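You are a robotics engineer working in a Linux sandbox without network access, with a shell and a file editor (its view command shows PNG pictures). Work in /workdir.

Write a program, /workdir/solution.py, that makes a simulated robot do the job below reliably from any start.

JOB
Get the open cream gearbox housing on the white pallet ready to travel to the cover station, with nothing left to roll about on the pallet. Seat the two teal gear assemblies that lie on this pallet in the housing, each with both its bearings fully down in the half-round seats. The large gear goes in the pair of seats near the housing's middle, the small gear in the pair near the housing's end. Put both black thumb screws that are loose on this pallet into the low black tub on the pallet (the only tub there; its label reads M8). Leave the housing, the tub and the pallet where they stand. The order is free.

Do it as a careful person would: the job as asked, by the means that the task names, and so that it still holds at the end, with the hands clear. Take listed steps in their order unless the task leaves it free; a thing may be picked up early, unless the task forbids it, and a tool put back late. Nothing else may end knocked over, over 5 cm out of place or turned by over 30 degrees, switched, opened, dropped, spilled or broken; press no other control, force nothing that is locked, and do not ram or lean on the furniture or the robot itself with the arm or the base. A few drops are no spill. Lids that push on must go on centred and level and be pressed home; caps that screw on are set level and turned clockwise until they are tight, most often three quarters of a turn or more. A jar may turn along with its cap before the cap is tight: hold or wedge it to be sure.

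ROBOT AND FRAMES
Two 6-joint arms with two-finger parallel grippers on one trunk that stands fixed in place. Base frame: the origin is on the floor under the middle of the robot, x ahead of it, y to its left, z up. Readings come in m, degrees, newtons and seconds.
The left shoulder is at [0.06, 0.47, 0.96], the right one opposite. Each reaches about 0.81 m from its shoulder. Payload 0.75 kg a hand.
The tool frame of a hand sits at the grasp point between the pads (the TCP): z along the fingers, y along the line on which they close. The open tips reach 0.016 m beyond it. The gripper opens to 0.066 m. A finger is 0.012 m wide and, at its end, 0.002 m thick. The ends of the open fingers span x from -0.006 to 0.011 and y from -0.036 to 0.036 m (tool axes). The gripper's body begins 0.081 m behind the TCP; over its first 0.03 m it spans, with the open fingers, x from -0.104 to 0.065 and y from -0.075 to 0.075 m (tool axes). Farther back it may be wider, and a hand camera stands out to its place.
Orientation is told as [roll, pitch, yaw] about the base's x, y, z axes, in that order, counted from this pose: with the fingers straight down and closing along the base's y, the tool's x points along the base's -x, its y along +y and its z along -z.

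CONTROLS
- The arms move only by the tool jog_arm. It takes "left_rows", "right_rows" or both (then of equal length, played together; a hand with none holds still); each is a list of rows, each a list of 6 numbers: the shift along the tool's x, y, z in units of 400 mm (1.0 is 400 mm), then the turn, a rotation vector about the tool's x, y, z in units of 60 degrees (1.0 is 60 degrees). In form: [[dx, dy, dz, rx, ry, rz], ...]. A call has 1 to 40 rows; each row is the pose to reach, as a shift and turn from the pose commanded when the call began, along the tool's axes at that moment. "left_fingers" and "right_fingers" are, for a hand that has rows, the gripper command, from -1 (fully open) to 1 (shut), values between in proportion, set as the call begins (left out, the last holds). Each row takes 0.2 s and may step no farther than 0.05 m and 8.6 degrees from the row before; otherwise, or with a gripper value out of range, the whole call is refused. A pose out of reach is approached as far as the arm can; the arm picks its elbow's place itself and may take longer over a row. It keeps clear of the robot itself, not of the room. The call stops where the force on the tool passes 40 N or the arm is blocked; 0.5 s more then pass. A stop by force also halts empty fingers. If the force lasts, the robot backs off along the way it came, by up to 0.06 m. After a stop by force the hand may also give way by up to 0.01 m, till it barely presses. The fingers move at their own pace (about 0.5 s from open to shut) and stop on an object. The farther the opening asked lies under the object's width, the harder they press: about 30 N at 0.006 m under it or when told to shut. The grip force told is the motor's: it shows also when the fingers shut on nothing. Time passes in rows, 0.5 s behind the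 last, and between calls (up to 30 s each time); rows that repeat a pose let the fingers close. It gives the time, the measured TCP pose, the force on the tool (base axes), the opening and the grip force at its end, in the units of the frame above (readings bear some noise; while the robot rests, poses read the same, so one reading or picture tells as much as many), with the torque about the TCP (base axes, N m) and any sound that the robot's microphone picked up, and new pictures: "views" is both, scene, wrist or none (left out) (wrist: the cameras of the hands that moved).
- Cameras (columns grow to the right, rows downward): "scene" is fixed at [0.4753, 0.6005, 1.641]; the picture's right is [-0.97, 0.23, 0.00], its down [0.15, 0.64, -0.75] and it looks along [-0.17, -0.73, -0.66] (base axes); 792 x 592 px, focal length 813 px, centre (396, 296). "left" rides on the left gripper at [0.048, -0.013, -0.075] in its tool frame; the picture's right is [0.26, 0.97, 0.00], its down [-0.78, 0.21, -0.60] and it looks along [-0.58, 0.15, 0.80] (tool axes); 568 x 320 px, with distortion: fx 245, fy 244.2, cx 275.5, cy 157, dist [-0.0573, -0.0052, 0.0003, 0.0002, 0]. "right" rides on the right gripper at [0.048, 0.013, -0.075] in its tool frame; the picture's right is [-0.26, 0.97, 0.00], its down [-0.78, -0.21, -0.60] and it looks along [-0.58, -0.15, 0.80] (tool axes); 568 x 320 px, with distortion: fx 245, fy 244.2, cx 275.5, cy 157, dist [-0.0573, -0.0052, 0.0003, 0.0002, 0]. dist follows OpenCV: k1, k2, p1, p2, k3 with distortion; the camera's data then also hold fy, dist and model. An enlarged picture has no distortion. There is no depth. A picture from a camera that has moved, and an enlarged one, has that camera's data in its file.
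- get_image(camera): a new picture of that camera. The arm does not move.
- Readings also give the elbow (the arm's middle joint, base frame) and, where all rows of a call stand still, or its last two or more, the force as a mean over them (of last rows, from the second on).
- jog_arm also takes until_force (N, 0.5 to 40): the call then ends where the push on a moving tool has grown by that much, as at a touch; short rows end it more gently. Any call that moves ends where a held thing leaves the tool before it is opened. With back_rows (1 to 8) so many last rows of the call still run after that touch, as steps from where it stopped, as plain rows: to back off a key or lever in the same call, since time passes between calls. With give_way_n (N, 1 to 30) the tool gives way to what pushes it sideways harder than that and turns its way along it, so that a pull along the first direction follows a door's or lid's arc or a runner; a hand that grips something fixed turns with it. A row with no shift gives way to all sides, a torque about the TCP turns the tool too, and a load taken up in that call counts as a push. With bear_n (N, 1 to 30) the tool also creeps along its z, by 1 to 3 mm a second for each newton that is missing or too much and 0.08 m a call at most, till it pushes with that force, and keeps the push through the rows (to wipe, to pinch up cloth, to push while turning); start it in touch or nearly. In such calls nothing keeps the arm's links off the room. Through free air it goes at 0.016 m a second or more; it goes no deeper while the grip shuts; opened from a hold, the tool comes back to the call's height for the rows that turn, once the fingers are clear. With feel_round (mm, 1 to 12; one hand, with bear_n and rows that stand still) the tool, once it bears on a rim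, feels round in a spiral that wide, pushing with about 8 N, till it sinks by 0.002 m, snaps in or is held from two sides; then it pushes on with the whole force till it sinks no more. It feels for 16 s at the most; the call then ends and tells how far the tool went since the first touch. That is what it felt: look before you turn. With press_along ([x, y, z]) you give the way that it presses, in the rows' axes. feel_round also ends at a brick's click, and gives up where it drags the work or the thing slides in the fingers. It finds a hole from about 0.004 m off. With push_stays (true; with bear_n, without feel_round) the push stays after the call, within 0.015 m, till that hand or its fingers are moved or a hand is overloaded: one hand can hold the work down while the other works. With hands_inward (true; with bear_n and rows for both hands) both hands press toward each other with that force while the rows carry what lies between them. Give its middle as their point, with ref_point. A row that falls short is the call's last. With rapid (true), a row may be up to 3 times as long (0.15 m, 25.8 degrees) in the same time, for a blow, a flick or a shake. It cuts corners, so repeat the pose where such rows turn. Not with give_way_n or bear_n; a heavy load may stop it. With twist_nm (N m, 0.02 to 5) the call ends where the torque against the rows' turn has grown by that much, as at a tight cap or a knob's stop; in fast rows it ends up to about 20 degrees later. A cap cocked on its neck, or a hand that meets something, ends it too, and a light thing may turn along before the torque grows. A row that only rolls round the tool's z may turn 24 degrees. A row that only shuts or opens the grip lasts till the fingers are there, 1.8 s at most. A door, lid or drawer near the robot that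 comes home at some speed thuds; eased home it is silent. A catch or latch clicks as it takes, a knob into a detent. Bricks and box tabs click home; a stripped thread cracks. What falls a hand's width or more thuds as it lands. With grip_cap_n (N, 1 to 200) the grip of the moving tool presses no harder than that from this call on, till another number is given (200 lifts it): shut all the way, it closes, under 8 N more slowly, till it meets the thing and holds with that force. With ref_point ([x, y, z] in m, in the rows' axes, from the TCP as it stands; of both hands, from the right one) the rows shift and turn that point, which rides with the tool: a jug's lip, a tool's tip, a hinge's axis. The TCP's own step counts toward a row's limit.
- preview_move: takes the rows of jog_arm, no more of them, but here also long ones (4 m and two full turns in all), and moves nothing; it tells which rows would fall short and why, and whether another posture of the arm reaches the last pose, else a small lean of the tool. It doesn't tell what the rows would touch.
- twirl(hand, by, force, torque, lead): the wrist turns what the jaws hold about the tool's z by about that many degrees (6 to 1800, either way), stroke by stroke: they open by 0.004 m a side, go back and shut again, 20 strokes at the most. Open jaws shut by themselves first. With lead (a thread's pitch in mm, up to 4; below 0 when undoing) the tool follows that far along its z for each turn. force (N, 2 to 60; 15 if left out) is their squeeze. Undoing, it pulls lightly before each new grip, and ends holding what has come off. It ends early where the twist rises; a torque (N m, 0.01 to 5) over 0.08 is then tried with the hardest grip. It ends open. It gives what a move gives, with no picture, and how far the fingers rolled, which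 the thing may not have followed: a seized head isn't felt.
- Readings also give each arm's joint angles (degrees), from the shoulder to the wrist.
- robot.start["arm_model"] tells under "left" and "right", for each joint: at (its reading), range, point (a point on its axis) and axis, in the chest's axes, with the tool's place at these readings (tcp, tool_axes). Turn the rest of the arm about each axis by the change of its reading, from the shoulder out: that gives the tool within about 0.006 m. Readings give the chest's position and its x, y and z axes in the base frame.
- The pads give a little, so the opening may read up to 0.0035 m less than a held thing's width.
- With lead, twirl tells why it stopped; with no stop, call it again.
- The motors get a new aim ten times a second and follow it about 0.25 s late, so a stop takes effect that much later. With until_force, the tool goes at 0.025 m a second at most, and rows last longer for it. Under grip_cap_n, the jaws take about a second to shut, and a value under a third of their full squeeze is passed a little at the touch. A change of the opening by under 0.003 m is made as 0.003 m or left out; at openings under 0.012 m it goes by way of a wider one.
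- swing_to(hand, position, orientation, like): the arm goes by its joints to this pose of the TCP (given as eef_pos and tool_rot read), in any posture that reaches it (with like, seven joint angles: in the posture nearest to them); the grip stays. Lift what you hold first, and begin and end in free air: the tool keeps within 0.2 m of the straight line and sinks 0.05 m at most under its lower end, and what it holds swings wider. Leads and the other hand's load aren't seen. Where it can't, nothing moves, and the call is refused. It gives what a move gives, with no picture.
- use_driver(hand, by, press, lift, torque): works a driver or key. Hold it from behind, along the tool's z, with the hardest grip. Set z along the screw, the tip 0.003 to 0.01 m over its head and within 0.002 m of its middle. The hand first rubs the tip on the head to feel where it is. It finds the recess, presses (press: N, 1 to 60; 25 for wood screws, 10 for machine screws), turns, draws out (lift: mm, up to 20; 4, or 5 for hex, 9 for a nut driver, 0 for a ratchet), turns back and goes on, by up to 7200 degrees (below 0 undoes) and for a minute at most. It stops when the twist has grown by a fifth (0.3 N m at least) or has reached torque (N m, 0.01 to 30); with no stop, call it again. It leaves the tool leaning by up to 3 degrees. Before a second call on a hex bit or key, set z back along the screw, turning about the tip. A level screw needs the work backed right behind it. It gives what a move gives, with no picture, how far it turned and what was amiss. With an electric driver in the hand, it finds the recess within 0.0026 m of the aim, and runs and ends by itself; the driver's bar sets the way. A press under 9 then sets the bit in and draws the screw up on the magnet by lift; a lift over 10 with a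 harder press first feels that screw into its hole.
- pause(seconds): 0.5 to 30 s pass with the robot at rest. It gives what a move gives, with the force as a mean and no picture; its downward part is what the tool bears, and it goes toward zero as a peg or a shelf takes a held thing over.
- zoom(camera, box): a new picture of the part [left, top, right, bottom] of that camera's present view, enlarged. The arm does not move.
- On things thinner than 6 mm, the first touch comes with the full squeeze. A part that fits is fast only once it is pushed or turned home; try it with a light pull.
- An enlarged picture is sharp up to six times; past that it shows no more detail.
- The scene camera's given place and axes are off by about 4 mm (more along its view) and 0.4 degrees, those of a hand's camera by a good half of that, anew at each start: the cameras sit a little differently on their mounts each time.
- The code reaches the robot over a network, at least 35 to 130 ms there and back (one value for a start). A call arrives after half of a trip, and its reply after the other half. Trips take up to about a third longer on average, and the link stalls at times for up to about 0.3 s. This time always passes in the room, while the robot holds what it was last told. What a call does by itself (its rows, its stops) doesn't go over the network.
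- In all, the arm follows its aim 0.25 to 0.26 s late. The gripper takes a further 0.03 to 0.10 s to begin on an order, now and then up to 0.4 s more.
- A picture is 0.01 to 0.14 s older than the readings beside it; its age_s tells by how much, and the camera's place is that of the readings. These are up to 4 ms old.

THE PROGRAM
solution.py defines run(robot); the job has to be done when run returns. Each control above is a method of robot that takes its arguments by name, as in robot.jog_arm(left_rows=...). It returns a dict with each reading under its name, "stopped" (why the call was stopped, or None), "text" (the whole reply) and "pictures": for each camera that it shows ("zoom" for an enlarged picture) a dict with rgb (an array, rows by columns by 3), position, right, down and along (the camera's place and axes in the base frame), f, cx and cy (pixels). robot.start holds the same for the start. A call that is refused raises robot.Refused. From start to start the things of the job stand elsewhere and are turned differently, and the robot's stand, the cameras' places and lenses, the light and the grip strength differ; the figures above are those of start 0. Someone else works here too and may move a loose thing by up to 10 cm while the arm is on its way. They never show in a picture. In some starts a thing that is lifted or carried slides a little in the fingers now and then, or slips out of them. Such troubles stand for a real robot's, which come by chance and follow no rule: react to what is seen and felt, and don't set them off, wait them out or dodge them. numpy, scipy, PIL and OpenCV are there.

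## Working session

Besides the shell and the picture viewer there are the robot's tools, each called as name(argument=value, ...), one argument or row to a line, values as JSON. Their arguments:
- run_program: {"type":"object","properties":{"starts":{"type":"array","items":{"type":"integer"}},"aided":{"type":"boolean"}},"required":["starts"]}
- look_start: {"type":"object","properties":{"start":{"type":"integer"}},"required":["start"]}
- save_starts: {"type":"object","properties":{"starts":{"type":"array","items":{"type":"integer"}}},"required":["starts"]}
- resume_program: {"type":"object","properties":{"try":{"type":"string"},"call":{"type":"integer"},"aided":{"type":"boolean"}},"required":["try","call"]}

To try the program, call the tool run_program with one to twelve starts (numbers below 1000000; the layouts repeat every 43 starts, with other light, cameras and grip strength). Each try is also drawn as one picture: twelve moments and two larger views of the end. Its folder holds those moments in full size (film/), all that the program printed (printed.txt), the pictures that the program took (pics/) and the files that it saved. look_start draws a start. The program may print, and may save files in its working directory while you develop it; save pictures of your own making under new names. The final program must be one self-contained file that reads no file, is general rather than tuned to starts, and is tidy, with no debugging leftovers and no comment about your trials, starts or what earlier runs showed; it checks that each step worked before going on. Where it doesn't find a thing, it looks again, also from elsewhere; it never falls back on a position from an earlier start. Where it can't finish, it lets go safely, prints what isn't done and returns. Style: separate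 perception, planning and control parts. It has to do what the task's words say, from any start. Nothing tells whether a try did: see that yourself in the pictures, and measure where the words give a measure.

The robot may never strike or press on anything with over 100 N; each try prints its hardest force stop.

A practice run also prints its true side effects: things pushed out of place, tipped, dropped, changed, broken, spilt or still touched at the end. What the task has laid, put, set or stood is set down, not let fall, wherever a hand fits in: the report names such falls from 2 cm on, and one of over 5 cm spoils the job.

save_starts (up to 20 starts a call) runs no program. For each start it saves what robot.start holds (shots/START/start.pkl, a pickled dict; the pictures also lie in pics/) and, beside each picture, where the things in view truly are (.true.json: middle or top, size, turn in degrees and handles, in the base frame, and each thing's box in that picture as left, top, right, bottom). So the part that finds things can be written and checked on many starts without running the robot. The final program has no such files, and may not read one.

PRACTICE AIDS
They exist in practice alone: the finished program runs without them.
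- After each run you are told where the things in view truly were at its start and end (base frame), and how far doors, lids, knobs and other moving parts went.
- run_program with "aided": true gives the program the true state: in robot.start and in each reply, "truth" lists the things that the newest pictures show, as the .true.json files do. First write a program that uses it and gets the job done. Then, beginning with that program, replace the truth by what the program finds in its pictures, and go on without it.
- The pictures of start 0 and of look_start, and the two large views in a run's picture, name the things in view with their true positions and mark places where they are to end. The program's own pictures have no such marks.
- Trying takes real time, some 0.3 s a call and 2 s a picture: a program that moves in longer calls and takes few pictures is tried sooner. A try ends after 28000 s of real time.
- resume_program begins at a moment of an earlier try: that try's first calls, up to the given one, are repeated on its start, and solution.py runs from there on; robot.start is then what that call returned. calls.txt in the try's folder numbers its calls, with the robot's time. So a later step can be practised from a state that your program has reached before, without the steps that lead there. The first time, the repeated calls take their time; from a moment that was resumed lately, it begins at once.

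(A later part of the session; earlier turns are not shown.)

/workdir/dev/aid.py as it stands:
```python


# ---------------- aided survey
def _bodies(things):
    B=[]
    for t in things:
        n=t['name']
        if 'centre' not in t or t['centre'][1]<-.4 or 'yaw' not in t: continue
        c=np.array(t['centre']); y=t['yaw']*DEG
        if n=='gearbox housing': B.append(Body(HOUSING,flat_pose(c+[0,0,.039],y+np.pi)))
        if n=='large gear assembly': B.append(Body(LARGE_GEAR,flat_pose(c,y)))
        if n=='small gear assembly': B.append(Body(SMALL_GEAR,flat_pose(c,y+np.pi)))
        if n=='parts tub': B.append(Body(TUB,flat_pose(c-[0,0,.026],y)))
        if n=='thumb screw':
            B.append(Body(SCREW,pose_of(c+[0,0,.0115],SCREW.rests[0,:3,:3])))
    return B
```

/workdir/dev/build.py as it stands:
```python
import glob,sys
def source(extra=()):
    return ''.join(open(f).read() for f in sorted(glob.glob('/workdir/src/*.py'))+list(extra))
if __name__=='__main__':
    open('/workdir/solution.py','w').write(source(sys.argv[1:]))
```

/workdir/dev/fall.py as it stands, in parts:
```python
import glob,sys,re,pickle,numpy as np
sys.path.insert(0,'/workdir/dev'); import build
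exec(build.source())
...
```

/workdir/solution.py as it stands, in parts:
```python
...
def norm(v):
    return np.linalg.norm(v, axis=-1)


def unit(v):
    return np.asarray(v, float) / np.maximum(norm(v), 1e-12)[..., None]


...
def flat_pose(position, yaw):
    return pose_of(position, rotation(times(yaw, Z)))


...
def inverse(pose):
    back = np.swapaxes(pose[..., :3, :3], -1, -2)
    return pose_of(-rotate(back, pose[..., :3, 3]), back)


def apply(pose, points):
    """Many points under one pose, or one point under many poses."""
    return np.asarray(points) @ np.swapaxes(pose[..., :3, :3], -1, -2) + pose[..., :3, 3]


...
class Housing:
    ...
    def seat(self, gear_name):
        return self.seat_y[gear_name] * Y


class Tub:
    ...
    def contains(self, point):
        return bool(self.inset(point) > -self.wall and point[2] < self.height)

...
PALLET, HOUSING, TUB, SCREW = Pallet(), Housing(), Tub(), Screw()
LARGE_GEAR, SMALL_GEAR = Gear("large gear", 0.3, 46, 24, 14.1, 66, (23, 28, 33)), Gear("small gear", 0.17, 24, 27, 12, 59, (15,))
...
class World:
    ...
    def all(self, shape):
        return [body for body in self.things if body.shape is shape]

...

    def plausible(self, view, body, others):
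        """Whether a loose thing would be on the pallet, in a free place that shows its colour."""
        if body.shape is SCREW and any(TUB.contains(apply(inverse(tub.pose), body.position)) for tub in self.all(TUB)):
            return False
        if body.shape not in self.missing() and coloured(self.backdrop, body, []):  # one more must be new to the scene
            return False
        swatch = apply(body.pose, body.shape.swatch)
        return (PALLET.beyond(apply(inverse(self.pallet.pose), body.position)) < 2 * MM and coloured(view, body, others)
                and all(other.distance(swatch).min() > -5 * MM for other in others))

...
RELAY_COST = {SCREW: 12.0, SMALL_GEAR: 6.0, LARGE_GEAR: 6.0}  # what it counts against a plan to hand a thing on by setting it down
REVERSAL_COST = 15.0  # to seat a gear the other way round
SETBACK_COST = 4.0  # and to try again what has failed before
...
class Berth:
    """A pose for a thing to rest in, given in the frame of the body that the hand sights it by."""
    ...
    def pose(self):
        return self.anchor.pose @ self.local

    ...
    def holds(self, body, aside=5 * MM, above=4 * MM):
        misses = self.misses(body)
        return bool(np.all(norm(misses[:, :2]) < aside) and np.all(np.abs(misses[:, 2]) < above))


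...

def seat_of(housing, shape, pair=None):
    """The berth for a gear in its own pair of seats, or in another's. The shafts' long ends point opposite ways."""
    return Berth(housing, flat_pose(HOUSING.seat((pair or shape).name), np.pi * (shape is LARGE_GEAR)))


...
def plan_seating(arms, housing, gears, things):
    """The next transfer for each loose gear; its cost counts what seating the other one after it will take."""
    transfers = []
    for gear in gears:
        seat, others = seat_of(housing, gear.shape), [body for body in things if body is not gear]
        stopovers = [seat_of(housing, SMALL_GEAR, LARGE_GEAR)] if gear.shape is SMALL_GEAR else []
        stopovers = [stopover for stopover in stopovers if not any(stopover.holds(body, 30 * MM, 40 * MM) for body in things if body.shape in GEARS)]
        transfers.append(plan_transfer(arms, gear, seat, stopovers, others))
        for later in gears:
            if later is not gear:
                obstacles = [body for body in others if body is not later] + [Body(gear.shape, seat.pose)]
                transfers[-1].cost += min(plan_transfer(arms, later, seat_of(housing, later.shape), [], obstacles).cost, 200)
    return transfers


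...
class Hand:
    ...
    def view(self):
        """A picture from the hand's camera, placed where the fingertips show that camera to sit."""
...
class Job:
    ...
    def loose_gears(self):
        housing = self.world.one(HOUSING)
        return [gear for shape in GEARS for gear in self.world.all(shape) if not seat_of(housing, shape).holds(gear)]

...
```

```bash
cd /workdir && rm -rf /tmp/src_033 && cp -r src /tmp/src_033 && cat > /tmp/e.py <<'E'
import sys; sys.path.insert(0,'/workdir/dev'); from ed import *
sub(C,'''    def plausible(self, view, body, others):
        """Whether a loose thing would be on the pallet, in a free place that shows its colour."""
        if body.shape is SCREW and any(TUB.contains(apply(inverse(tub.pose), body.position)) for tub in self.all(TUB)):
            return False
''','''    def accounted_for(self, view, screw):
        """Whether a screw would be in the tub, or in line with one that is known."""
        sight = unit(screw.position - view.eye)
        return (any(TUB.contains(apply(inverse(tub.pose), screw.position)) for tub in self.all(TUB))
                or any(norm(np.cross(sight, known.position - view.eye)) < SCREW.grip_width for known in self.all(SCREW)))

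    def plausible(self, view, body, others):
        """Whether a loose thing would be on the pallet, in a free place that shows its colour."""
        if body.shape is SCREW and self.accounted_for(view, body):
            return False
''')
sub(D,'''def seat_of(housing, shape, pair=None):
    """The berth for a gear in its own pair of seats, or in another's. The shafts' long ends point opposite ways."""
    return Berth(housing, flat_pose(HOUSING.seat((pair or shape).name), np.pi * (shape is LARGE_GEAR)))
''','''def seat_of(housing, gear, pair=None):
    """The berth for a gear in its own pair of seats, or in another's, the same way round as it lies."""
    backwards = gear.pose[:3, 0] @ housing.pose[:3, 0] < 0
    return Berth(housing, flat_pose(HOUSING.seat((pair or gear.shape).name), np.pi * backwards))
''')
sub(D,"seat, others = seat_of(housing, gear.shape),","seat, others = seat_of(housing, gear),")
sub(D,"[seat_of(housing, SMALL_GEAR, LARGE_GEAR)] if","[seat_of(housing, gear, LARGE_GEAR)] if")
sub(D,"seat_of(housing, later.shape)","seat_of(housing, later)")
sub(D,"REVERSAL_COST = 15.0  # to seat a gear the other way round","REVERSAL_COST = 15.0  # to turn a gear end for end")
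sub(F,"if not seat_of(housing, shape).holds(gear)]","if not seat_of(housing, gear).holds(gear)]")
E
python /tmp/e.py && grep -n 'seat_of' src/*.py dev/log.py && python dev/build.py dev/log.py dev/aid.py && python -c "import ast;ast.parse(open('solution.py').read())"
```

```text
src/d_planning.py:382:def seat_of(housing, gear, pair=None):
src/d_planning.py:430:        seat, others = seat_of(housing, gear), [body for body in things if body is not gear]
src/d_planning.py:431:        stopovers = [seat_of(housing, gear, LARGE_GEAR)] if gear.shape is SMALL_GEAR else []
src/d_planning.py:437:                transfers[-1].cost += min(plan_transfer(arms, later, seat_of(housing, later), [], obstacles).cost, 200)
src/f_job.py:276:        return [gear for shape in GEARS for gear in self.world.all(shape) if not seat_of(housing, gear).holds(gear)]
```

run_program(
  starts=[1007,1010,1015,1017,1018,1019,1020,1034],
)

```text
start 1007: the program ran to its end; ended at 320 s after 157 calls; force stops 0; side effects: none; picture: runs/034_start1007/film.png
truly, at the start (base frame, m): small gear assembly middle [0.423, 0.228, 0.944], turned 180.0 degrees; near housing's input seat top [0.395, 0.007, 0.974], turned 180.0 degrees; large gear assembly middle [0.573, 0.203, 0.966], turned 180.0 degrees; near housing's output seat top [0.395, 0.073, 0.974], turned 180.0 degrees; thumb screw middle [0.334, 0.214, 0.937], turned 54.0 degrees; parts tub middle [0.58, 0.088, 0.946], turned -157.0 degrees; thumb screw middle [0.298, -0.054, 0.937], turned -54.0 degrees; gearbox cover middle [0.414, -0.618, 1.029], turned -180.0 degrees; input shaft middle [0.427, 0.228, 0.944], turned to -0.0 degrees (shut 0.0, open 360.0); gearbox housing middle [0.414, -0.618, 0.959], turned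 180.0 degrees; track roller middle [0.31, -0.474, 0.88], turned to -0.0 degrees (shut 0.0, open 360.0); track roller middle [0.31, -0.428, 0.88], turned to 0.0 degrees (shut 0.0, open 360.0); track roller middle [0.31, 0.254, 0.88], turned to 0.0 degrees (shut 0.0, open 360.0); gearbox housing middle [0.395, 0.06, 0.959], turned 180.0 degrees; track roller middle [0.31, -0.383, 0.88], turned to 0.0 degrees (shut 0.0, open 360.0); track roller middle [0.31, 0.3, 0.88], turned to 0.0 degrees (shut 0.0, open 360.0)
truly, at the end (base frame, m): small gear assembly middle [0.393, 0.002, 0.998], turned -180.0 degrees; near housing's input seat top [0.394, 0.002, 0.974], turned -180.0 degrees; large gear assembly middle [0.393, 0.068, 0.998], turned -180.0 degrees; near housing's output seat top [0.393, 0.068, 0.974], turned -180.0 degrees; thumb screw middle [0.558, 0.085, 0.933], turned 33.0 degrees; parts tub middle [0.58, 0.083, 0.946], turned -157.0 degrees; thumb screw middle [0.57, 0.062, 0.941], turned -85.0 degrees; gearbox cover middle [0.414, -0.618, 1.029], turned -180.0 degrees; gearbox housing middle [0.414, -0.618, 0.959], turned 180.0 degrees; track roller middle [0.31, -0.474, 0.88], turned to -0.0 degrees (shut 0.0, open 360.0); track roller middle [0.31, -0.428, 0.88], turned to 0.0 degrees (shut 0.0, open 360.0); workpiece pallet middle [0.473, -0.628, 0.907], turned 180.0 degrees; track roller middle [0.31, -0.383, 0.88], turned to 0.0 degrees (shut 0.0, open 360.0); track roller middle [0.31, -0.838, 0.88], turned to 0.0 degrees (shut 0.0, open 360.0); track roller middle [0.31, 0.345, 0.88], turned to 0.0 degrees (shut 0.0, open 360.0); track roller middle [0.31, -0.337, 0.88], turned to 0.0 degrees (shut 0.0, open 360.0)
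truly, parts that move: input shaft turns from 0 (shut) to 360 (open) degrees: -0 at the start, -18.3 to 42.4 on the way, 42.4 at the end; track roller turns from 0 (shut) to 360 (open) degrees: -0 at the start, -0 to -0 on the way, -0 at the end; track roller turns from 0 (shut) to 360 (open) degrees: 0 at the start, 0 to 0 on the way, 0 at the end; track roller turns from 0 (shut) to 360 (open) degrees: 0 at the start, -20.5 to 0 on the way, -20.5 at the end; track roller turns from 0 (shut) to 360 (open) degrees: 0 at the start, 0 to 0 on the way, 0 at the end; track roller turns from 0 (shut) to 360 (open) degrees: 0 at the start, 0 to 0 on the way, 0 at the end; track roller turns from 0 (shut) to 360 (open) degrees: 0 at the start, 0 to 0 on the way, 0 at the end; track roller turns from 0 (shut) to 360 (open) degrees: 0 at the start, 0 to 0 on the way, 0 at the end
Both gears are seated, and both screws are in the tub.

start 1010: the program ran to its end; ended at 315 s after 153 calls; force stops 0; side effects: none; picture: runs/034_start1010/film.png
truly, at the start (base frame, m): small gear assembly middle [0.473, 0.178, 0.944], turned 180.0 degrees; near housing's input seat top [0.445, -0.043, 0.974], turned 180.0 degrees; large gear assembly middle [0.623, 0.153, 0.966], turned 180.0 degrees; near housing's output seat top [0.445, 0.023, 0.974], turned 180.0 degrees; thumb screw middle [0.386, 0.197, 0.937], turned 106.0 degrees; parts tub middle [0.612, 0.03, 0.946], turned -152.0 degrees; thumb screw middle [0.379, -0.122, 0.937], turned -16.0 degrees; gearbox housing middle [0.445, 0.01, 0.959], turned 180.0 degrees; track roller middle [0.36, -0.114, 0.88], turned to 0.0 degrees (shut 0.0, open 360.0); track roller middle [0.36, -0.16, 0.88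], turned to 0.0 degrees (shut 0.0, open 360.0); input shaft middle [0.477, 0.178, 0.944], turned to -0.0 degrees (shut 0.0, open 360.0); track roller middle [0.36, 0.204, 0.88], turned to 0.0 degrees (shut 0.0, open 360.0); track roller middle [0.36, -0.205, 0.88], turned to 0.0 degrees (shut 0.0, open 360.0); track roller middle [0.36, 0.25, 0.88], turned to 0.0 degrees (shut 0.0, open 360.0); track roller middle [0.36, -0.251, 0.88], turned to 0.0 degrees (shut 0.0, open 360.0); track roller middle [0.36, 0.295, 0.88], turned to 0.0 degrees (shut 0.0, open 360.0)
truly, at the end (base frame, m): small gear assembly middle [0.443, -0.044, 0.998], turned 179.0 degrees; near housing's input seat top [0.442, -0.043, 0.974], turned 179.0 degrees; large gear assembly middle [0.442, 0.022, 0.998], turned 179.0 degrees; near housing's output seat top [0.443, 0.023, 0.974], turned 179.0 degrees; thumb screw middle [0.579, 0.05, 0.941], turned 14.0 degrees; parts tub middle [0.612, 0.03, 0.946], turned -152.0 degrees; thumb screw middle [0.61, -0.001, 0.941], turned -49.0 degrees; gearbox cover middle [0.464, -0.668, 1.029], turned -180.0 degrees; track roller middle [0.36, -0.524, 0.88], turned to -0.0 degrees (shut 0.0, open 360.0); track roller middle [0.36, -0.478, 0.88], turned to 0.0 degrees (shut 0.0, open 360.0); gearbox housing middle [0.464, -0.668, 0.959], turned 180.0 degrees; track roller middle [0.36, -0.433, 0.88], turned to 0.0 degrees (shut 0.0, open 360.0); track roller middle [0.36, -0.387, 0.88], turned to 0.0 degrees (shut 0.0, open 360.0); track roller middle [0.36, -0.342, 0.88], turned to 0.0 degrees (shut 0.0, open 360.0); workpiece pallet middle [0.523, -0.678, 0.907], turned 180.0 degrees; track roller middle [0.36, -0.296, 0.88], turned to 0.0 degrees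 (shut 0.0, open 360.0)
truly, parts that move: track roller turns from 0 (shut) to 360 (open) degrees: 0 at the start, 0 to 0 on the way, 0 at the end; track roller turns from 0 (shut) to 360 (open) degrees: 0 at the start, 0 to 0 on the way, 0 at the end; input shaft turns from 0 (shut) to 360 (open) degrees: -0 at the start, -4 to -0 on the way, -3.8 at the end; track roller turns from 0 (shut) to 360 (open) degrees: 0 at the start, -2.4 to 0 on the way, -2.4 at the end; track roller turns from 0 (shut) to 360 (open) degrees: 0 at the start, 0 to 0 on the way, 0 at the end; track roller turns from 0 (shut) to 360 (open) degrees: 0 at the start, 0 to 0 on the way, 0 at the end; track roller turns from 0 (shut) to 360 (open) degrees: 0 at the start, 0 to 0 on the way, 0 at the end; track roller turns from 0 (shut) to 360 (open) degrees: 0 at the start, 0 to 0 on the way, 0 at the end
Both gears are seated, and both screws are in the tub.

start 1015: the program ran to its end; ended at 361 s after 176 calls; force stops 0; side effects: none; picture: runs/034_start1015/film.png
truly, at the start (base frame, m): small gear assembly middle [0.473, 0.278, 0.944], turned 180.0 degrees; near housing's input seat top [0.445, 0.057, 0.974], turned 180.0 degrees; large gear assembly middle [0.623, 0.253, 0.966], turned 180.0 degrees; near housing's output seat top [0.445, 0.123, 0.974], turned 180.0 degrees; thumb screw middle [0.365, 0.244, 0.937], turned -2.0 degrees; parts tub middle [0.622, 0.113, 0.946], turned 48.0 degrees; thumb screw middle [0.352, 0.043, 0.937], turned 140.0 degrees; gearbox cover middle [0.464, -0.568, 1.029], turned -180.0 degrees; gearbox housing middle [0.464, -0.568, 0.959], turned 180.0 degrees; gearbox housing middle [0.445, 0.11, 0.959], turned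 180.0 degrees; track roller middle [0.36, -0.424, 0.88], turned to -0.0 degrees (shut 0.0, open 360.0); input shaft middle [0.477, 0.278, 0.944], turned to -0.0 degrees (shut 0.0, open 360.0); track roller middle [0.36, -0.378, 0.88], turned to 0.0 degrees (shut 0.0, open 360.0); track roller middle [0.36, 0.304, 0.88], turned to 0.0 degrees (shut 0.0, open 360.0); track roller middle [0.36, -0.333, 0.88], turned to 0.0 degrees (shut 0.0, open 360.0); track roller middle [0.36, 0.35, 0.88], turned to 0.0 degrees (shut 0.0, open 360.0)
truly, at the end (base frame, m): small gear assembly middle [0.443, 0.057, 0.998], turned 179.0 degrees; near housing's input seat top [0.443, 0.056, 0.974], turned 179.0 degrees; large gear assembly middle [0.444, 0.122, 0.998], turned 179.0 degrees; near housing's output seat top [0.443, 0.122, 0.974], turned 179.0 degrees; thumb screw middle [0.607, 0.146, 0.941], turned 141.0 degrees; parts tub middle [0.622, 0.113, 0.946], turned 48.0 degrees; thumb screw middle [0.626, 0.128, 0.933], turned 47.0 degrees; gearbox cover middle [0.464, -0.568, 1.029], turned -180.0 degrees; gearbox housing middle [0.464, -0.568, 0.959], turned 180.0 degrees; track roller middle [0.36, -0.424, 0.88], turned to -0.0 degrees (shut 0.0, open 360.0); track roller middle [0.36, 0.395, 0.88], turned to 0.0 degrees (shut 0.0, open 360.0); track roller middle [0.36, -0.788, 0.88], turned to 0.0 degrees (shut 0.0, open 360.0); track roller middle [0.36, -0.378, 0.88], turned to 0.0 degrees (shut 0.0, open 360.0); track roller middle [0.36, 0.35, 0.88], turned to 0.0 degrees (shut 0.0, open 360.0); track roller middle [0.36, -0.833, 0.88], turned to 0.0 degrees (shut 0.0, open 360.0); workpiece pallet middle [0.523, -0.578, 0.907], turned 180.0 degrees
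truly, parts that move: track roller turns from 0 (shut) to 360 (open) degrees: -0 at the start, -0 to -0 on the way, -0 at the end; input shaft turns from 0 (shut) to 360 (open) degrees: -0 at the start, -14.8 to 48.4 on the way, 48.4 at the end; track roller turns from 0 (shut) to 360 (open) degrees: 0 at the start, 0 to 0 on the way, 0 at the end; track roller turns from 0 (shut) to 360 (open) degrees: 0 at the start, -1.2 to 0.6 on the way, -1.1 at the end; track roller turns from 0 (shut) to 360 (open) degrees: 0 at the start, 0 to 0 on the way, 0 at the end; track roller turns from 0 (shut) to 360 (open) degrees: 0 at the start, 0 to 0 on the way, 0 at the end; track roller turns from 0 (shut) to 360 (open) degrees: 0 at the start, 0 to 0 on the way, 0 at the end; track roller turns from 0 (shut) to 360 (open) degrees: 0 at the start, 0 to 0 on the way, 0 at the end
Both gears are seated, and both screws are in the tub.

start 1017: the program ran to its end; ended at 368 s after 183 calls; force stops 0; side effects: none; picture: runs/034_start1017/film.png
truly, at the start (base frame, m): small gear assembly middle [0.473, 0.178, 0.944], turned 180.0 degrees; near housing's input seat top [0.445, -0.043, 0.974], turned 180.0 degrees; large gear assembly middle [0.623, 0.153, 0.966], turned 180.0 degrees; near housing's output seat top [0.445, 0.023, 0.974], turned 180.0 degrees; thumb screw middle [0.37, 0.187, 0.937], turned 161.0 degrees; parts tub middle [0.616, -0.003, 0.946], turned -152.0 degrees; thumb screw middle [0.356, -0.087, 0.937], turned 7.0 degrees; input shaft middle [0.477, 0.178, 0.944], turned to -0.0 degrees (shut 0.0, open 360.0); track roller middle [0.36, -0.478, 0.88], turned to 0.0 degrees (shut 0.0, open 360.0); gearbox cover middle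 [0.464, -0.668, 1.029], turned -180.0 degrees; track roller middle [0.36, -0.433, 0.88], turned to 0.0 degrees (shut 0.0, open 360.0); track roller middle [0.36, -0.524, 0.88], turned to -0.0 degrees (shut 0.0, open 360.0); track roller middle [0.36, 0.204, 0.88], turned to 0.0 degrees (shut 0.0, open 360.0); track roller middle [0.36, -0.387, 0.88], turned to 0.0 degrees (shut 0.0, open 360.0); track roller middle [0.36, 0.25, 0.88], turned to 0.0 degrees (shut 0.0, open 360.0); gearbox housing middle [0.445, 0.01, 0.959], turned 180.0 degrees
truly, at the end (base frame, m): small gear assembly middle [0.444, -0.063, 0.998], turned -180.0 degrees; near housing's input seat top [0.446, -0.062, 0.974], turned -180.0 degrees; large gear assembly middle [0.444, 0.003, 0.998], turned 180.0 degrees; near housing's output seat top [0.446, 0.004, 0.974], turned -180.0 degrees; thumb screw middle [0.606, -0.02, 0.931], turned 163.0 degrees; parts tub middle [0.616, -0.023, 0.946], turned -152.0 degrees; thumb screw middle [0.619, -0.055, 0.933], turned 152.0 degrees; gearbox cover middle [0.464, -0.668, 1.029], turned -180.0 degrees; track roller middle [0.36, -0.524, 0.88], turned to -0.0 degrees (shut 0.0, open 360.0); track roller middle [0.36, -0.478, 0.88], turned to 0.0 degrees (shut 0.0, open 360.0); gearbox housing middle [0.464, -0.668, 0.959], turned 180.0 degrees; track roller middle [0.36, -0.433, 0.88], turned to 0.0 degrees (shut 0.0, open 360.0); track roller middle [0.36, -0.387, 0.88], turned to 0.0 degrees (shut 0.0, open 360.0); track roller middle [0.36, -0.342, 0.88], turned to 0.0 degrees (shut 0.0, open 360.0); workpiece pallet middle [0.523, -0.678, 0.907], turned 180.0 degrees; track roller middle [0.36, 0.295, 0.88], turned to 0.0 degrees (shut 0.0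, open 360.0)
truly, parts that move: input shaft turns from 0 (shut) to 360 (open) degrees: -0 at the start, -4 to 90.1 on the way, 90.1 at the end; track roller turns from 0 (shut) to 360 (open) degrees: 0 at the start, 0 to 0 on the way, 0 at the end; track roller turns from 0 (shut) to 360 (open) degrees: 0 at the start, 0 to 0 on the way, 0 at the end; track roller turns from 0 (shut) to 360 (open) degrees: -0 at the start, -0 to -0 on the way, -0 at the end; track roller turns from 0 (shut) to 360 (open) degrees: 0 at the start, -54.5 to 0 on the way, -54.5 at the end; track roller turns from 0 (shut) to 360 (open) degrees: 0 at the start, 0 to 0 on the way, 0 at the end; track roller turns from 0 (shut) to 360 (open) degrees: 0 at the start, 0 to 0 on the way, 0 at the end; track roller turns from 0 (shut) to 360 (open) degrees: 0 at the start, 0 to 0 on the way, 0 at the end
Both gears are seated, and both screws are in the tub.

start 1018: the program ran to its end; ended at 302 s after 147 calls; force stops 0; side effects: thumb screw was let fall 2 cm into its place; picture: runs/034_start1018/film.png
truly, at the start (base frame, m): small gear assembly middle [0.423, 0.178, 0.944], turned 180.0 degrees; near housing's input seat top [0.395, -0.043, 0.974], turned 180.0 degrees; large gear assembly middle [0.573, 0.153, 0.966], turned 180.0 degrees; near housing's output seat top [0.395, 0.023, 0.974], turned 180.0 degrees; thumb screw middle [0.298, 0.071, 0.937], turned -93.0 degrees; parts tub middle [0.58, 0.034, 0.946], turned -16.0 degrees; thumb screw middle [0.298, -0.032, 0.937], turned 122.0 degrees; input shaft middle [0.427, 0.178, 0.944], turned to -0.0 degrees (shut 0.0, open 360.0); gearbox cover middle [0.414, -0.668, 1.029], turned -180.0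 degrees; track roller middle [0.31, 0.204, 0.88], turned to 0.0 degrees (shut 0.0, open 360.0); track roller middle [0.31, -0.478, 0.88], turned to 0.0 degrees (shut 0.0, open 360.0); track roller middle [0.31, -0.433, 0.88], turned to 0.0 degrees (shut 0.0, open 360.0); track roller middle [0.31, 0.25, 0.88], turned to 0.0 degrees (shut 0.0, open 360.0); track roller middle [0.31, -0.524, 0.88], turned to -0.0 degrees (shut 0.0, open 360.0); track roller middle [0.31, -0.387, 0.88], turned to 0.0 degrees (shut 0.0, open 360.0); track roller middle [0.31, 0.295, 0.88], turned to 0.0 degrees (shut 0.0, open 360.0)
truly, at the end (base frame, m): small gear assembly middle [0.395, -0.045, 0.998], turned 180.0 degrees; near housing's input seat top [0.394, -0.046, 0.974], turned 180.0 degrees; large gear assembly middle [0.395, 0.021, 0.998], turned 180.0 degrees; near housing's output seat top [0.394, 0.02, 0.974], turned 180.0 degrees; thumb screw middle [0.596, 0.039, 0.933], turned 21.0 degrees; parts tub middle [0.58, 0.031, 0.946], turned -16.0 degrees; thumb screw middle [0.539, 0.047, 0.941], turned 8.0 degrees; gearbox cover middle [0.414, -0.668, 1.029], turned -180.0 degrees; gearbox housing middle [0.414, -0.668, 0.959], turned 180.0 degrees; track roller middle [0.31, -0.524, 0.88], turned to -0.0 degrees (shut 0.0, open 360.0); track roller middle [0.31, -0.478, 0.88], turned to 0.0 degrees (shut 0.0, open 360.0); track roller middle [0.31, -0.433, 0.88], turned to 0.0 degrees (shut 0.0, open 360.0); track roller middle [0.31, -0.387, 0.88], turned to 0.0 degrees (shut 0.0, open 360.0); workpiece pallet middle [0.473, -0.678, 0.907], turned 180.0 degrees; track roller middle [0.31, -0.342, 0.88], turned to 0.0 degrees (shut 0.0, open 360.0); track roller middle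 [0.31, 0.295, 0.88], turned to 0.0 degrees (shut 0.0, open 360.0)
truly, parts that move: input shaft turns from 0 (shut) to 360 (open) degrees: -0 at the start, -5.3 to 31 on the way, 31 at the end; track roller turns from 0 (shut) to 360 (open) degrees: 0 at the start, -12.8 to 0 on the way, -10.8 at the end; track roller turns from 0 (shut) to 360 (open) degrees: 0 at the start, 0 to 0 on the way, 0 at the end; track roller turns from 0 (shut) to 360 (open) degrees: 0 at the start, 0 to 0 on the way, 0 at the end; track roller turns from 0 (shut) to 360 (open) degrees: 0 at the start, 0 to 0 on the way, 0 at the end; track roller turns from 0 (shut) to 360 (open) degrees: -0 at the start, -0 to -0 on the way, -0 at the end; track roller turns from 0 (shut) to 360 (open) degrees: 0 at the start, 0 to 0 on the way, 0 at the end; track roller turns from 0 (shut) to 360 (open) degrees: 0 at the start, 0 to 0 on the way, 0 at the end
Both gears are seated, and both screws are in the tub.

start 1019: the program ran to its end; ended at 423 s after 205 calls; force stops 0; side effects: none; picture: runs/034_start1019/film.png
truly, at the start (base frame, m): small gear assembly middle [0.473, 0.177, 0.944], turned 180.0 degrees; near housing's input seat top [0.415, -0.028, 0.974], turned 175.0 degrees; large gear assembly middle [0.623, 0.152, 0.966], turned 180.0 degrees; near housing's output seat top [0.42, 0.038, 0.974], turned 175.0 degrees; thumb screw middle [0.392, 0.168, 0.937], turned -9.0 degrees; parts tub middle [0.593, -0.092, 0.946], turned -3.0 degrees; thumb screw middle [0.386, -0.125, 0.937], turned 103.0 degrees; gearbox housing middle [0.419, 0.024, 0.959], turned 175.0 degrees; track roller middle [0.36, -0.115, 0.88], turned to 0.0 degrees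 (shut 0.0, open 360.0); track roller middle [0.36, -0.16, 0.88], turned to 0.0 degrees (shut 0.0, open 360.0); input shaft middle [0.477, 0.177, 0.944], turned to -0.0 degrees (shut 0.0, open 360.0); track roller middle [0.36, 0.204, 0.88], turned to 0.0 degrees (shut 0.0, open 360.0); track roller middle [0.36, -0.206, 0.88], turned to 0.0 degrees (shut 0.0, open 360.0); track roller middle [0.36, 0.249, 0.88], turned to 0.0 degrees (shut 0.0, open 360.0); track roller middle [0.36, -0.251, 0.88], turned to 0.0 degrees (shut 0.0, open 360.0); track roller middle [0.36, 0.295, 0.88], turned to 0.0 degrees (shut 0.0, open 360.0)
truly, at the end (base frame, m): small gear assembly middle [0.415, -0.027, 0.998], turned 175.0 degrees; near housing's input seat top [0.414, -0.027, 0.974], turned 175.0 degrees; large gear assembly middle [0.42, 0.038, 0.998], turned 175.0 degrees; near housing's output seat top [0.42, 0.038, 0.974], turned 175.0 degrees; thumb screw middle [0.582, -0.099, 0.931], turned -8.0 degrees; parts tub middle [0.593, -0.092, 0.946], turned -3.0 degrees; thumb screw middle [0.596, -0.077, 0.941], turned 39.0 degrees; gearbox cover middle [0.464, -0.669, 1.029], turned 180.0 degrees; track roller middle [0.36, -0.524, 0.88], turned to -0.0 degrees (shut 0.0, open 360.0); gearbox housing middle [0.464, -0.669, 0.959], turned 180.0 degrees; track roller middle [0.36, -0.479, 0.88], turned to 0.0 degrees (shut 0.0, open 360.0); track roller middle [0.36, -0.433, 0.88], turned to 0.0 degrees (shut 0.0, open 360.0); track roller middle [0.36, -0.388, 0.88], turned to 0.0 degrees (shut 0.0, open 360.0); workpiece pallet middle [0.523, -0.678, 0.907], turned 180.0 degrees; track roller middle [0.36, -0.342, 0.88], turned to 0.0 degrees (shut 0.0, open 360.0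); track roller middle [0.36, -0.888, 0.88], turned to 0.0 degrees (shut 0.0, open 360.0)
truly, parts that move: track roller turns from 0 (shut) to 360 (open) degrees: 0 at the start, 0 to 0 on the way, 0 at the end; track roller turns from 0 (shut) to 360 (open) degrees: 0 at the start, 0 to 0 on the way, 0 at the end; input shaft turns from 0 (shut) to 360 (open) degrees: -0 at the start, -0 to 61.2 on the way, 61.2 at the end; track roller turns from 0 (shut) to 360 (open) degrees: 0 at the start, -0.1 to 11.8 on the way, 0 at the end; track roller turns from 0 (shut) to 360 (open) degrees: 0 at the start, 0 to 0 on the way, 0 at the end; track roller turns from 0 (shut) to 360 (open) degrees: 0 at the start, 0 to 0 on the way, 0 at the end; track roller turns from 0 (shut) to 360 (open) degrees: 0 at the start, 0 to 0 on the way, 0 at the end; track roller turns from 0 (shut) to 360 (open) degrees: 0 at the start, 0 to 0 on the way, 0 at the end
Setback: the thumb screw is not where it was.
Both gears are seated, and both screws are in the tub.

start 1020: the program ran to its end; ended at 318 s after 158 calls; force stops 0; side effects: none; picture: runs/034_start1020/film.png
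truly, at the start (base frame, m): small gear assembly middle [0.423, 0.127, 0.944], turned 180.0 degrees; near housing's input seat top [0.395, -0.093, 0.974], turned 180.0 degrees; large gear assembly middle [0.573, 0.102, 0.966], turned 180.0 degrees; near housing's output seat top [0.395, -0.027, 0.974], turned 180.0 degrees; thumb screw middle [0.306, 0.136, 0.937], turned 9.0 degrees; parts tub middle [0.562, -0.029, 0.946], turned 134.0 degrees; thumb screw middle [0.295, -0.09, 0.937], turned -119.0 degrees; gearbox housing middle [0.395, -0.041, 0.959], turned 180.0 degrees; input shaft middle [0.427, 0.127, 0.944], turned to -0.0 degrees (shut 0.0, open 360.0); track roller middle [0.31, 0.199, 0.88], turned to 0.0 degrees (shut 0.0, open 360.0); track roller middle [0.31, 0.154, 0.88], turned to 0.0 degrees (shut 0.0, open 360.0); track roller middle [0.31, -0.165, 0.88], turned to 0.0 degrees (shut 0.0, open 360.0); track roller middle [0.31, 0.245, 0.88], turned to 0.0 degrees (shut 0.0, open 360.0); track roller middle [0.31, -0.21, 0.88], turned to 0.0 degrees (shut 0.0, open 360.0); track roller middle [0.31, -0.256, 0.88], turned to 0.0 degrees (shut 0.0, open 360.0); track roller middle [0.31, -0.301, 0.88], turned to 0.0 degrees (shut 0.0, open 360.0)
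truly, at the end (base frame, m): small gear assembly middle [0.396, -0.09, 0.998], turned -180.0 degrees; near housing's input seat top [0.395, -0.089, 0.974], turned -180.0 degrees; large gear assembly middle [0.395, -0.024, 0.998], turned -180.0 degrees; near housing's output seat top [0.395, -0.023, 0.974], turned -180.0 degrees; thumb screw middle [0.553, -0.049, 0.941], turned -124.0 degrees; parts tub middle [0.562, -0.027, 0.946], turned 134.0 degrees; thumb screw middle [0.569, -0.02, 0.931], turned -41.0 degrees; gearbox cover middle [0.414, -0.719, 1.029], turned 180.0 degrees; track roller middle [0.31, -0.574, 0.88], turned to -0.0 degrees (shut 0.0, open 360.0); track roller middle [0.31, -0.529, 0.88], turned to 0.0 degrees (shut 0.0, open 360.0); track roller middle [0.31, -0.483, 0.88], turned to 0.0 degrees (shut 0.0, open 360.0); gearbox housing middle [0.414, -0.719, 0.959], turned 180.0 degrees; track roller middle [0.31, -0.438, 0.88], turned to 0.0 degrees (shut 0.0, open 360.0); track roller middle [0.31, -0.392, 0.88], turned to 0.0 degrees (shut 0.0, open 360.0); track roller middle [0.31, -0.347, 0.88], turned to 0.0 degrees (shut 0.0, open 360.0); workpiece pallet middle [0.473, -0.728, 0.907], turned 180.0 degrees
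truly, parts that move: input shaft turns from 0 (shut) to 360 (open) degrees: -0 at the start, -2.9 to 57.5 on the way, 57.5 at the end; track roller turns from 0 (shut) to 360 (open) degrees: 0 at the start, 0 to 0 on the way, 0 at the end; track roller turns from 0 (shut) to 360 (open) degrees: 0 at the start, -0.1 to 8.2 on the way, 8.2 at the end; track roller turns from 0 (shut) to 360 (open) degrees: 0 at the start, 0 to 0 on the way, 0 at the end; track roller turns from 0 (shut) to 360 (open) degrees: 0 at the start, 0 to 0 on the way, 0 at the end; track roller turns from 0 (shut) to 360 (open) degrees: 0 at the start, 0 to 0 on the way, 0 at the end; track roller turns from 0 (shut) to 360 (open) degrees: 0 at the start, 0 to 0 on the way, 0 at the end; track roller turns from 0 (shut) to 360 (open) degrees: 0 at the start, 0 to 0 on the way, 0 at the end
Both gears are seated, and both screws are in the tub.

start 1034: the program ran to its end; ended at 425 s after 189 calls; force stops 1, the hardest at 40 N; side effects: thumb screw was let fall 3 cm into its place; thumb screw was let fall 4 cm into its place; picture: runs/034_start1034/film.png
truly, at the start (base frame, m): small gear assembly middle [0.523, 0.127, 0.944], turned 180.0 degrees; near housing's input seat top [0.495, -0.093, 0.974], turned 180.0 degrees; large gear assembly middle [0.673, 0.102, 0.966], turned 180.0 degrees; near housing's output seat top [0.495, -0.027, 0.974], turned 180.0 degrees; thumb screw middle [0.427, 0.107, 0.937], turned 134.0 degrees; parts tub middle [0.677, -0.064, 0.946], turned 100.0 degrees; thumb screw middle [0.392, -0.149, 0.937], turned 13.0 degrees; track roller middle [0.41, 0.154, 0.88], turned to 0.0 degrees (shut 0.0, open 360.0); track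 roller middle [0.41, -0.165, 0.88], turned to 0.0 degrees (shut 0.0, open 360.0); gearbox housing middle [0.495, -0.041, 0.959], turned 180.0 degrees; track roller middle [0.41, -0.21, 0.88], turned to 0.0 degrees (shut 0.0, open 360.0); track roller middle [0.41, 0.199, 0.88], turned to 0.0 degrees (shut 0.0, open 360.0); input shaft middle [0.527, 0.127, 0.944], turned to -0.0 degrees (shut 0.0, open 360.0); track roller middle [0.41, -0.256, 0.88], turned to 0.0 degrees (shut 0.0, open 360.0); track roller middle [0.41, 0.245, 0.88], turned to 0.0 degrees (shut 0.0, open 360.0); track roller middle [0.41, -0.301, 0.88], turned to 0.0 degrees (shut 0.0, open 360.0)
truly, at the end (base frame, m): small gear assembly middle [0.493, -0.096, 0.998], turned 179.0 degrees; near housing's input seat top [0.493, -0.096, 0.974], turned 179.0 degrees; large gear assembly middle [0.493, -0.03, 0.998], turned 179.0 degrees; near housing's output seat top [0.494, -0.03, 0.974], turned 179.0 degrees; thumb screw middle [0.652, -0.038, 0.931], turned -144.0 degrees; parts tub middle [0.677, -0.067, 0.946], turned 100.0 degrees; thumb screw middle [0.658, -0.109, 0.933], turned 139.0 degrees; track roller middle [0.41, -0.574, 0.88], turned to -0.0 degrees (shut 0.0, open 360.0); track roller middle [0.41, -0.529, 0.88], turned to 0.0 degrees (shut 0.0, open 360.0); track roller middle [0.41, -0.483, 0.88], turned to 0.0 degrees (shut 0.0, open 360.0); gearbox cover middle [0.514, -0.719, 1.029], turned 180.0 degrees; track roller middle [0.41, -0.438, 0.88], turned to 0.0 degrees (shut 0.0, open 360.0); gearbox housing middle [0.514, -0.719, 0.959], turned 180.0 degrees; track roller middle [0.41, -0.392, 0.88], turned to 0.0 degrees (shut 0.0, open 360.0); track roller middle [0.41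, -0.347, 0.88], turned to 0.0 degrees (shut 0.0, open 360.0); track roller middle [0.41, -0.301, 0.88], turned to 0.0 degrees (shut 0.0, open 360.0)
truly, parts that move: track roller turns from 0 (shut) to 360 (open) degrees: 0 at the start, -9.8 to 0 on the way, -9.7 at the end; track roller turns from 0 (shut) to 360 (open) degrees: 0 at the start, 0 to 0 on the way, 0 at the end; track roller turns from 0 (shut) to 360 (open) degrees: 0 at the start, 0 to 0 on the way, 0 at the end; track roller turns from 0 (shut) to 360 (open) degrees: 0 at the start, 0 to 0 on the way, 0 at the end; input shaft turns from 0 (shut) to 360 (open) degrees: -0 at the start, -19.6 to 45.1 on the way, 45.1 at the end; track roller turns from 0 (shut) to 360 (open) degrees: 0 at the start, 0 to 0 on the way, 0 at the end; track roller turns from 0 (shut) to 360 (open) degrees: 0 at the start, 0 to 0 on the way, 0 at the end; track roller turns from 0 (shut) to 360 (open) degrees: 0 at the start, 0 to 0 on the way, 0 at the end
Setback: the thumb screw is not where it was.
Setback: there is no room to take the thumb screw.
Both gears are seated, and both screws are in the tub.
```

```bash
cd /workdir/runs && grep '^scene\|^==' 034_start1017/log.txt | cut -c1-190; echo; awk '/== set_down/{p=1} /^scene/{p=0} p{print}' 034_start1017/log.txt | grep -v 'confirm\|^find' | cut -c1-175 | head -90
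```

```text
scene 0 t10 housi 0.98/546 [-0.2  0.4 -0.6] missing ['thumb screw']
== take thumb screw right t44
== put thumb screw right t69
scene 10 t116 housi 0.98/549 [-0.3  0.3 -0.7] | tub 0.96/199 [-0.  -1.7  1.2] | large 0.78/268 [-0.1  0.1 -0.1] | small 0.91/221 [-0.1  0.1 -0.1] | thumb 0.71/59 [0.1 1.1 0.5] missing []
== take thumb screw right t116
== put thumb screw right t152
scene 19 t183 housi 0.98/547 [-0.1  0.3 -0.5] | tub 0.95/198 [-0.1 -0.7  0.8] | large 0.75/258 [-0.2  0.5 -0. ] | small 0.93/225 [ 0.2 -0.4 -0.1] missing []
== take small gear left t183
== put small gear left t210
== set_down small gear left t215
scene 32 t247 housi 0.99/476 [ 0.3  0.  -0.5] | tub 0.95/197 [ 0.1 -1.3  0.7] | large 0.82/282 [-0.2 -0.4 -0. ] | small 0.71/215 [ 0.5  0.6 -0. ] missing []
== take large gear left t247
== put large gear left t273
== set_down large gear left t285
scene 55 t367 housi 0.96/380 [-0.   0.3 -0.4] | tub 0.95/197 [ 0.7 -1.6  0.6] | small 0.60/188 [ 0.2  0.5 -0. ] | large 0.65/212 [0.1 1.3 0.3] missing []

== set_down small gear left t215
  rest 1.5 [-42.   -0.4   0.  141.5] [447.4 -43.9 997.6] sp40 [ 14.6 100.8 120.8  14.6  99.6 119.4]
  mv  8 miss [-0.5  0.5 -0.3] 0.3deg |F|21 sp29 gap 26.9
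look 27 t219 *small 0.82/190 [-0.   0.4  0.3] | housi 0.78/59 [ 1.1  0.1 -0.4]  off [ 2.4  0.4  4.5 -1.7  1.6  2.8]  0.3s
  rest 1.6 [-44.    0.2   0.  141.4] [447.3 -44.1 997.6] sp43 [-4.5  2.1 40.4 -4.5  2.8 41.3]
  mv  2 miss [0.5 0.9 4. ] 0.4deg |F| 7 sp32 gap 26.9
  mv  1 miss [ 0.1 -0.1 -2.3] 0.3deg |F|11 sp34 gap 26.9
  settled [ 0.2  0.1 -2.4] (0.8, 2, 3)
  mv 19 miss [-1.2  0.2 -1.3] 0.2deg |F| 6 sp41 gap 26.9
look 28 t226 *small 0.81/189 [ 0.2 -0.2 -0.1] | housi 0.99/92 [0.5 0.6 0. ]  off [ 3.   0.6  4.4 -1.5  1.7  2.9]  0.4s
  bearings small [-1.6 -1.   8.5 -1.6 -1.3  9. ] True
  mv  2 miss [ 1.2 -0.8  4.3] 0.8deg |F| 8 sp42 gap 26.9
  settled [ 1.5 -0.7  4.2] (2, 2, 2.5)
  mv  1 miss [-0.9  0.1 -1.5] 0.2deg |F| 8 sp43 gap 26.9
  settled [-1.2  0.2  0. ] (2, 2, 2.5)
  settled [-1.2  0.2  0. ] (2, 2, 2.5)
look 29 t228 *small 0.71/166 [0.  0.3 0.2] | housi 0.98/109 [-0.  -0.1 -0. ]  off [ 2.9  0.5  4.3 -1.4  1.6  2.9]  0.4s
  bearings small [-1.5 -0.4  0.6 -1.5 -0.5  0.9] True
  mv  2 miss [ 0.3 -1.4  2.8] 0.5deg |F|14 sp38 gap 38.9
  mv  6 miss [-0.7 -1.3 -1.8] 0.4deg |F|14 sp41 gap 38.9
look 30 t234 housi 0.95/254 [-0.1 -0.4 -0.1] | tub 0.94/31 [-0.6  0.8 -0.2] | small 0.75/217 [-0.4  0.1 -1. ]  off [ 2.8  0.7  4.6 -1.4  1.5  2.8]  0.6s
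  mv  7 miss [0.7 0.3 2.1] 0.4deg |F| 7 sp33 gap 65.9
look 31 t238 housi 0.96/342 [0.2 0.  0.1] | tub 0.93/56 [ 0.5 -0.2  0.2] | small 0.65/194 [-0.   0.  -0.3]  off [ 2.2  0.7  4.7 -1.5  1.6  2.7]  0.4s
  mv 31 miss [ 0.9  0.8 -1.3] 0.2deg |F| 7 sp185 gap 65.9
== set_down large gear left t285
  rest 0.4 [-37.5   0.1   0.  137.5] [447.8  21.8 997.5] sp57 [-9.1  8.  76.2 -9.1  8.3 76. ]
  mv  7 miss [0.5 0.2 4.5] 0.6deg |F|20 sp38 gap 23.7
look 40 t289 *large 0.69/161 [ 0.3 -0.1 -0.4] | housi 0.90/111 [-0.   0.2 -0.1] | tub 0.95/41 [-0.3 -0.1  0. ] | small 0.70/138 [ 0.2 -0.1 -0.5]  off [ 2.1 -0.3  4.3 -1.4  1.2
  rest 0.4 [-36.5   0.3   0.  137.5] [447.8  21.9 997.5] sp53 [ 0.7 -1.  45.3  0.8 -1.1 44.3]
  mv  2 miss [-0.1  0.3  4.1] 0.4deg |F|12 sp41 gap 23.7
  mv  1 miss [-0.5  0.1  2.1] 0.1deg |F|13 sp42 gap 23.7
  settled [-0.6  0.4  2. ] (0.8, 2, 3)
  mv 24 miss [-0.8 -0.3  0.6] 0.2deg |F|18 sp51 gap 23.7
look 41 t297 *large 0.70/163 [ 0.1  0.2 -0.1] | housi 0.97/84 [ 0.6 -3.5  0.4] | tub 1.00/30 [-1.3  0.9 -0.2] | small 0.78/84 [ 0.3 -0.8 -0.1]  off [ 2.3 -0.1  3.9 -1.4  1.1  
  bearings large [-1.4  3.  10.  -1.4  2.9 10.5] True
  mv  2 miss [-0.7 -2.5  9.8] 1.4deg |F|26 sp53 gap 23.7
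  settled [-1.1 -1.9  9.7] (2, 2, 2.5)
look 42 t299 *large 0.66/162 [-0.1 -0.   0.1] | housi 0.93/95 [ 0.2 -0.5  0.1] | tub 0.92/33 [-0.1 -0.  -0. ] | small 0.67/98 [ 0.1 -5.8 -0.2]  off [ 2.3  0.1  4.  -1.4  1.2  
  bearings large [-1.5  3.  10.4 -1.5  2.7  9.8] False
  mv  4 miss [-1.2 -0.1  1.4] 0.2deg |F|19 sp40 gap 23.7
look 43 t302 *large 0.59/145 [0.2 0.  0.5] | housi 0.87/104 [-0.1 -0.2 -0.1] | tub 0.96/47 [ 0.1 -0.5  0.6] | small 0.75/146 [-0.1  0.  -0.3]  off [ 2.2 -0.   4.2 -1.4  1.3  3
  rest 0.4 [-37.3   0.3   0.  138.3] [448.4  12.6 997.5] sp50 [-4.   3.4 42.7 -4.   3.  42. ]
  mv 10 miss [-1.4  0.7  5.6] 0.9deg |F| 8 sp34 gap 23.7
look 44 t308 *large 0.71/161 [-0.2 -0.  -0.1] | housi 0.93/114 [ 0.2 -0.1 -0. ] | tub 0.96/79 [ 0.6 -0.1 -0.1] | small 0.70/90 [-0.3 -0.1  0. ]  off [ 1.9  0.1  4.3 -1.4  1.2 
  mv 10 miss [-0.2 -0.6  1.3] 0.4deg |F|14 sp33 gap 23.7
look 45 t312 *large 0.65/151 [0.2 0.1 0.2] | housi 0.94/111 [ 0.  -0.   0.1] | tub 0.91/42 [ 0.  -0.2  0.4] | small 0.72/139 [ 0.   0.1 -0.3]  off [ 2.1 -0.   4.5 -1.3  1.4  2
  rest 0.4 [-38.9   0.2   0.  138.2] [448.4  12.7 997.5] sp56 [-0.4 -1.7 41.7 -0.4 -2.1 42.1]
  mv  2 miss [ 0.9  0.7 -2.9] 0.4deg |F|12 sp44 gap 23.7
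  mv  1 miss [-0.6 -0.3  0.1] 0.3deg |F| 6 sp44 gap 23.7
  settled [-0.5 -0.5 -1.5] (0.8, 2, 3)
  mv 20 miss [1.4 1.  1.1] 0.1deg |F|13 sp50 gap 23.7
look 46 t321 *large 0.73/168 [-0.1 -0.  -0.3] | housi 0.94/96 [0.  0.1 0.1] | tub 0.89/33 [-0.3  0.  -0. ] | small 0.75/100 [-0.1 -3.2  0. ]  off [ 2.6  0.3  4.3 -1.3  1.4  3.
  bearings large [ 1.1  2.6 10.8  1.1  3.  11.5] True
  mv  2 miss [ 1.1 -3.5 10.6] 1.7deg |F|27 sp52 gap 23.7
  settled [ 1.1 -3.3 10.5] (2, 2, 2.5)
look 47 t322 *large 0.72/165 [-0.2 -0.1  0. ] | housi 0.95/91 [-0.  -0.6  0.1] | tub 0.91/39 [-0.2 -0.2  0.3] | small 0.68/113 [ 0.  -7.1 -0. ]  off [ 2.8  0.4  4.3 -1.3  1.6 
  bearings large [ 1.2  2.7 10.7  1.2  2.6 10.4] False
  mv  4 miss [-1.5  0.  -0.7] 0.4deg |F|21 sp40 gap 23.7
look 48 t325 *large 0.69/161 [ 0.2 -0.   0.3] | housi 0.84/90 [-0.  -0.3 -0.1] | tub 0.92/44 [ 0.1 -0.3  0.3] | small 0.69/132 [-0.   0.1 -0.1]  off [ 2.5  0.3  4.5 -1.3  1.6 
  rest 0.5 [-38.3   0.2   0.  139.1] [448.4   2.7 997.5] sp48 [-1.2  2.9 39.8 -1.2  2.9 39.5]
  mv 10 miss [-1.6  1.7  0.5] 0.3deg |F| 8 sp35 gap 23.7
look 49 t331 *large 0.79/184 [-0.4 -0.1 -0.2] | housi 0.76/99 [-0.1  0.1  0.1] | tub 1.00/74 [ 0.4 -0.1 -0.2] | small 0.72/75 [-0.6 -0.1  0.2]  off [ 2.2  0.1  4.5 -1.2  1.4  
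  mv 10 miss [-0.9  0.2 -8.1] 1.1deg |F|12 sp32 gap 23.7
look 50 t335 *large 0.70/174 [0.4 0.1 0.2] | housi 0.86/85 [ 0.1 -0.2  0. ] | tub 0.96/46 [-0.1 -0.3  0.3] | small 0.75/132 [0.1 0.3 0.1]  off [ 2.4 -0.1  4.4 -1.2  1.5  2.9] 
  rest 0.5 [-39.6   0.1   0.  139. ] [448.4   2.7 997.5] sp53 [-0.8 -1.3 31.4 -0.7 -1.3 32.9]
  mv  2 miss [0.2 0.3 2.5] 0.3deg |F|13 sp39 gap 23.7
  settled [0.2 0.3 2.5] (0.8, 2, 3)
  mv 24 miss [ 0.1 -0.1 -0.6] 0.2deg |F|16 sp48 gap 23.7
look 51 t345 *large 0.72/164 [-0.2 -0.  -0.4] | housi 0.83/80 [-0.4 -0.1  0.1] | tub 0.90/36 [-0.3 -0.1  0.2] | small 0.78/105 [-0.4 -0.  -0.2]  off [ 2.9  0.1  4.4 -1.2  1.6 
  bearings large [-0.1 -1.2  8.7 -0.1 -0.7  9.3] True
  mv  2 miss [1.9 0.5 2. ] 0.8deg |F|12 sp51 gap 23.7
  settled [2.3 0.4 1.9] (2, 2, 2.5)
  mv  1 miss [-1.4  1.1 -0.9] 0.5deg |F|10 sp51 gap 23.7
  settled [-1.4  1.  -0.3] (2, 2, 2.5)
  settled [-1.4  1.  -0.3] (2, 2, 2.5)
look 52 t348 *large 0.66/164 [-0.3  0.2 -0.5] | housi 0.90/90 [ 0.  -0.   0.2] | -tub 0.80/20 [-1.   2.1 -0.1] | small 0.80/77 [ 0.   0.1 -0.1]  off [ 3.   0.2  4.3 -1.2  1.6 
  bearings large [-1.7 -0.2 -1.3 -1.7  0.1  0.5] True
  mv  2 miss [-2.3 -0.3  0.2] 0.6deg |F|13 sp45 gap 35.7
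  mv  6 miss [ 0.8 -1.9 -0.1] 0.6deg |F| 9 sp43 gap 35.7
look 53 t354 housi 0.93/252 [ 0.1  0.1 -0.3] | tub 0.92/35 [ 0.5 -0.2  0.1] | small 0.69/116 [ 0.  -0.2 -0. ] | large 0.72/199 [-0.3 -0.1 -1.2]  off [ 2.7  0.1  4.6 -1.3  1.5 
  mv  6 miss [-2.2  0.6  3. ] 0.4deg |F|10 sp35 gap 65.7
look 54 t358 housi 0.92/323 [-0.1 -0.1  0. ] | tub 0.97/60 [ 0.2 -0.   0.1] | small 0.61/148 [ 0.1  0.2 -0.2] | large 0.67/155 [ 0.1 -0.3  0.1]  off [ 2.1  0.2  4.7 -1.4  1.6 
  mv 31 miss [ 0.9 -0.   1.9] 0.6deg |F| 9 sp186 gap 65.7
```

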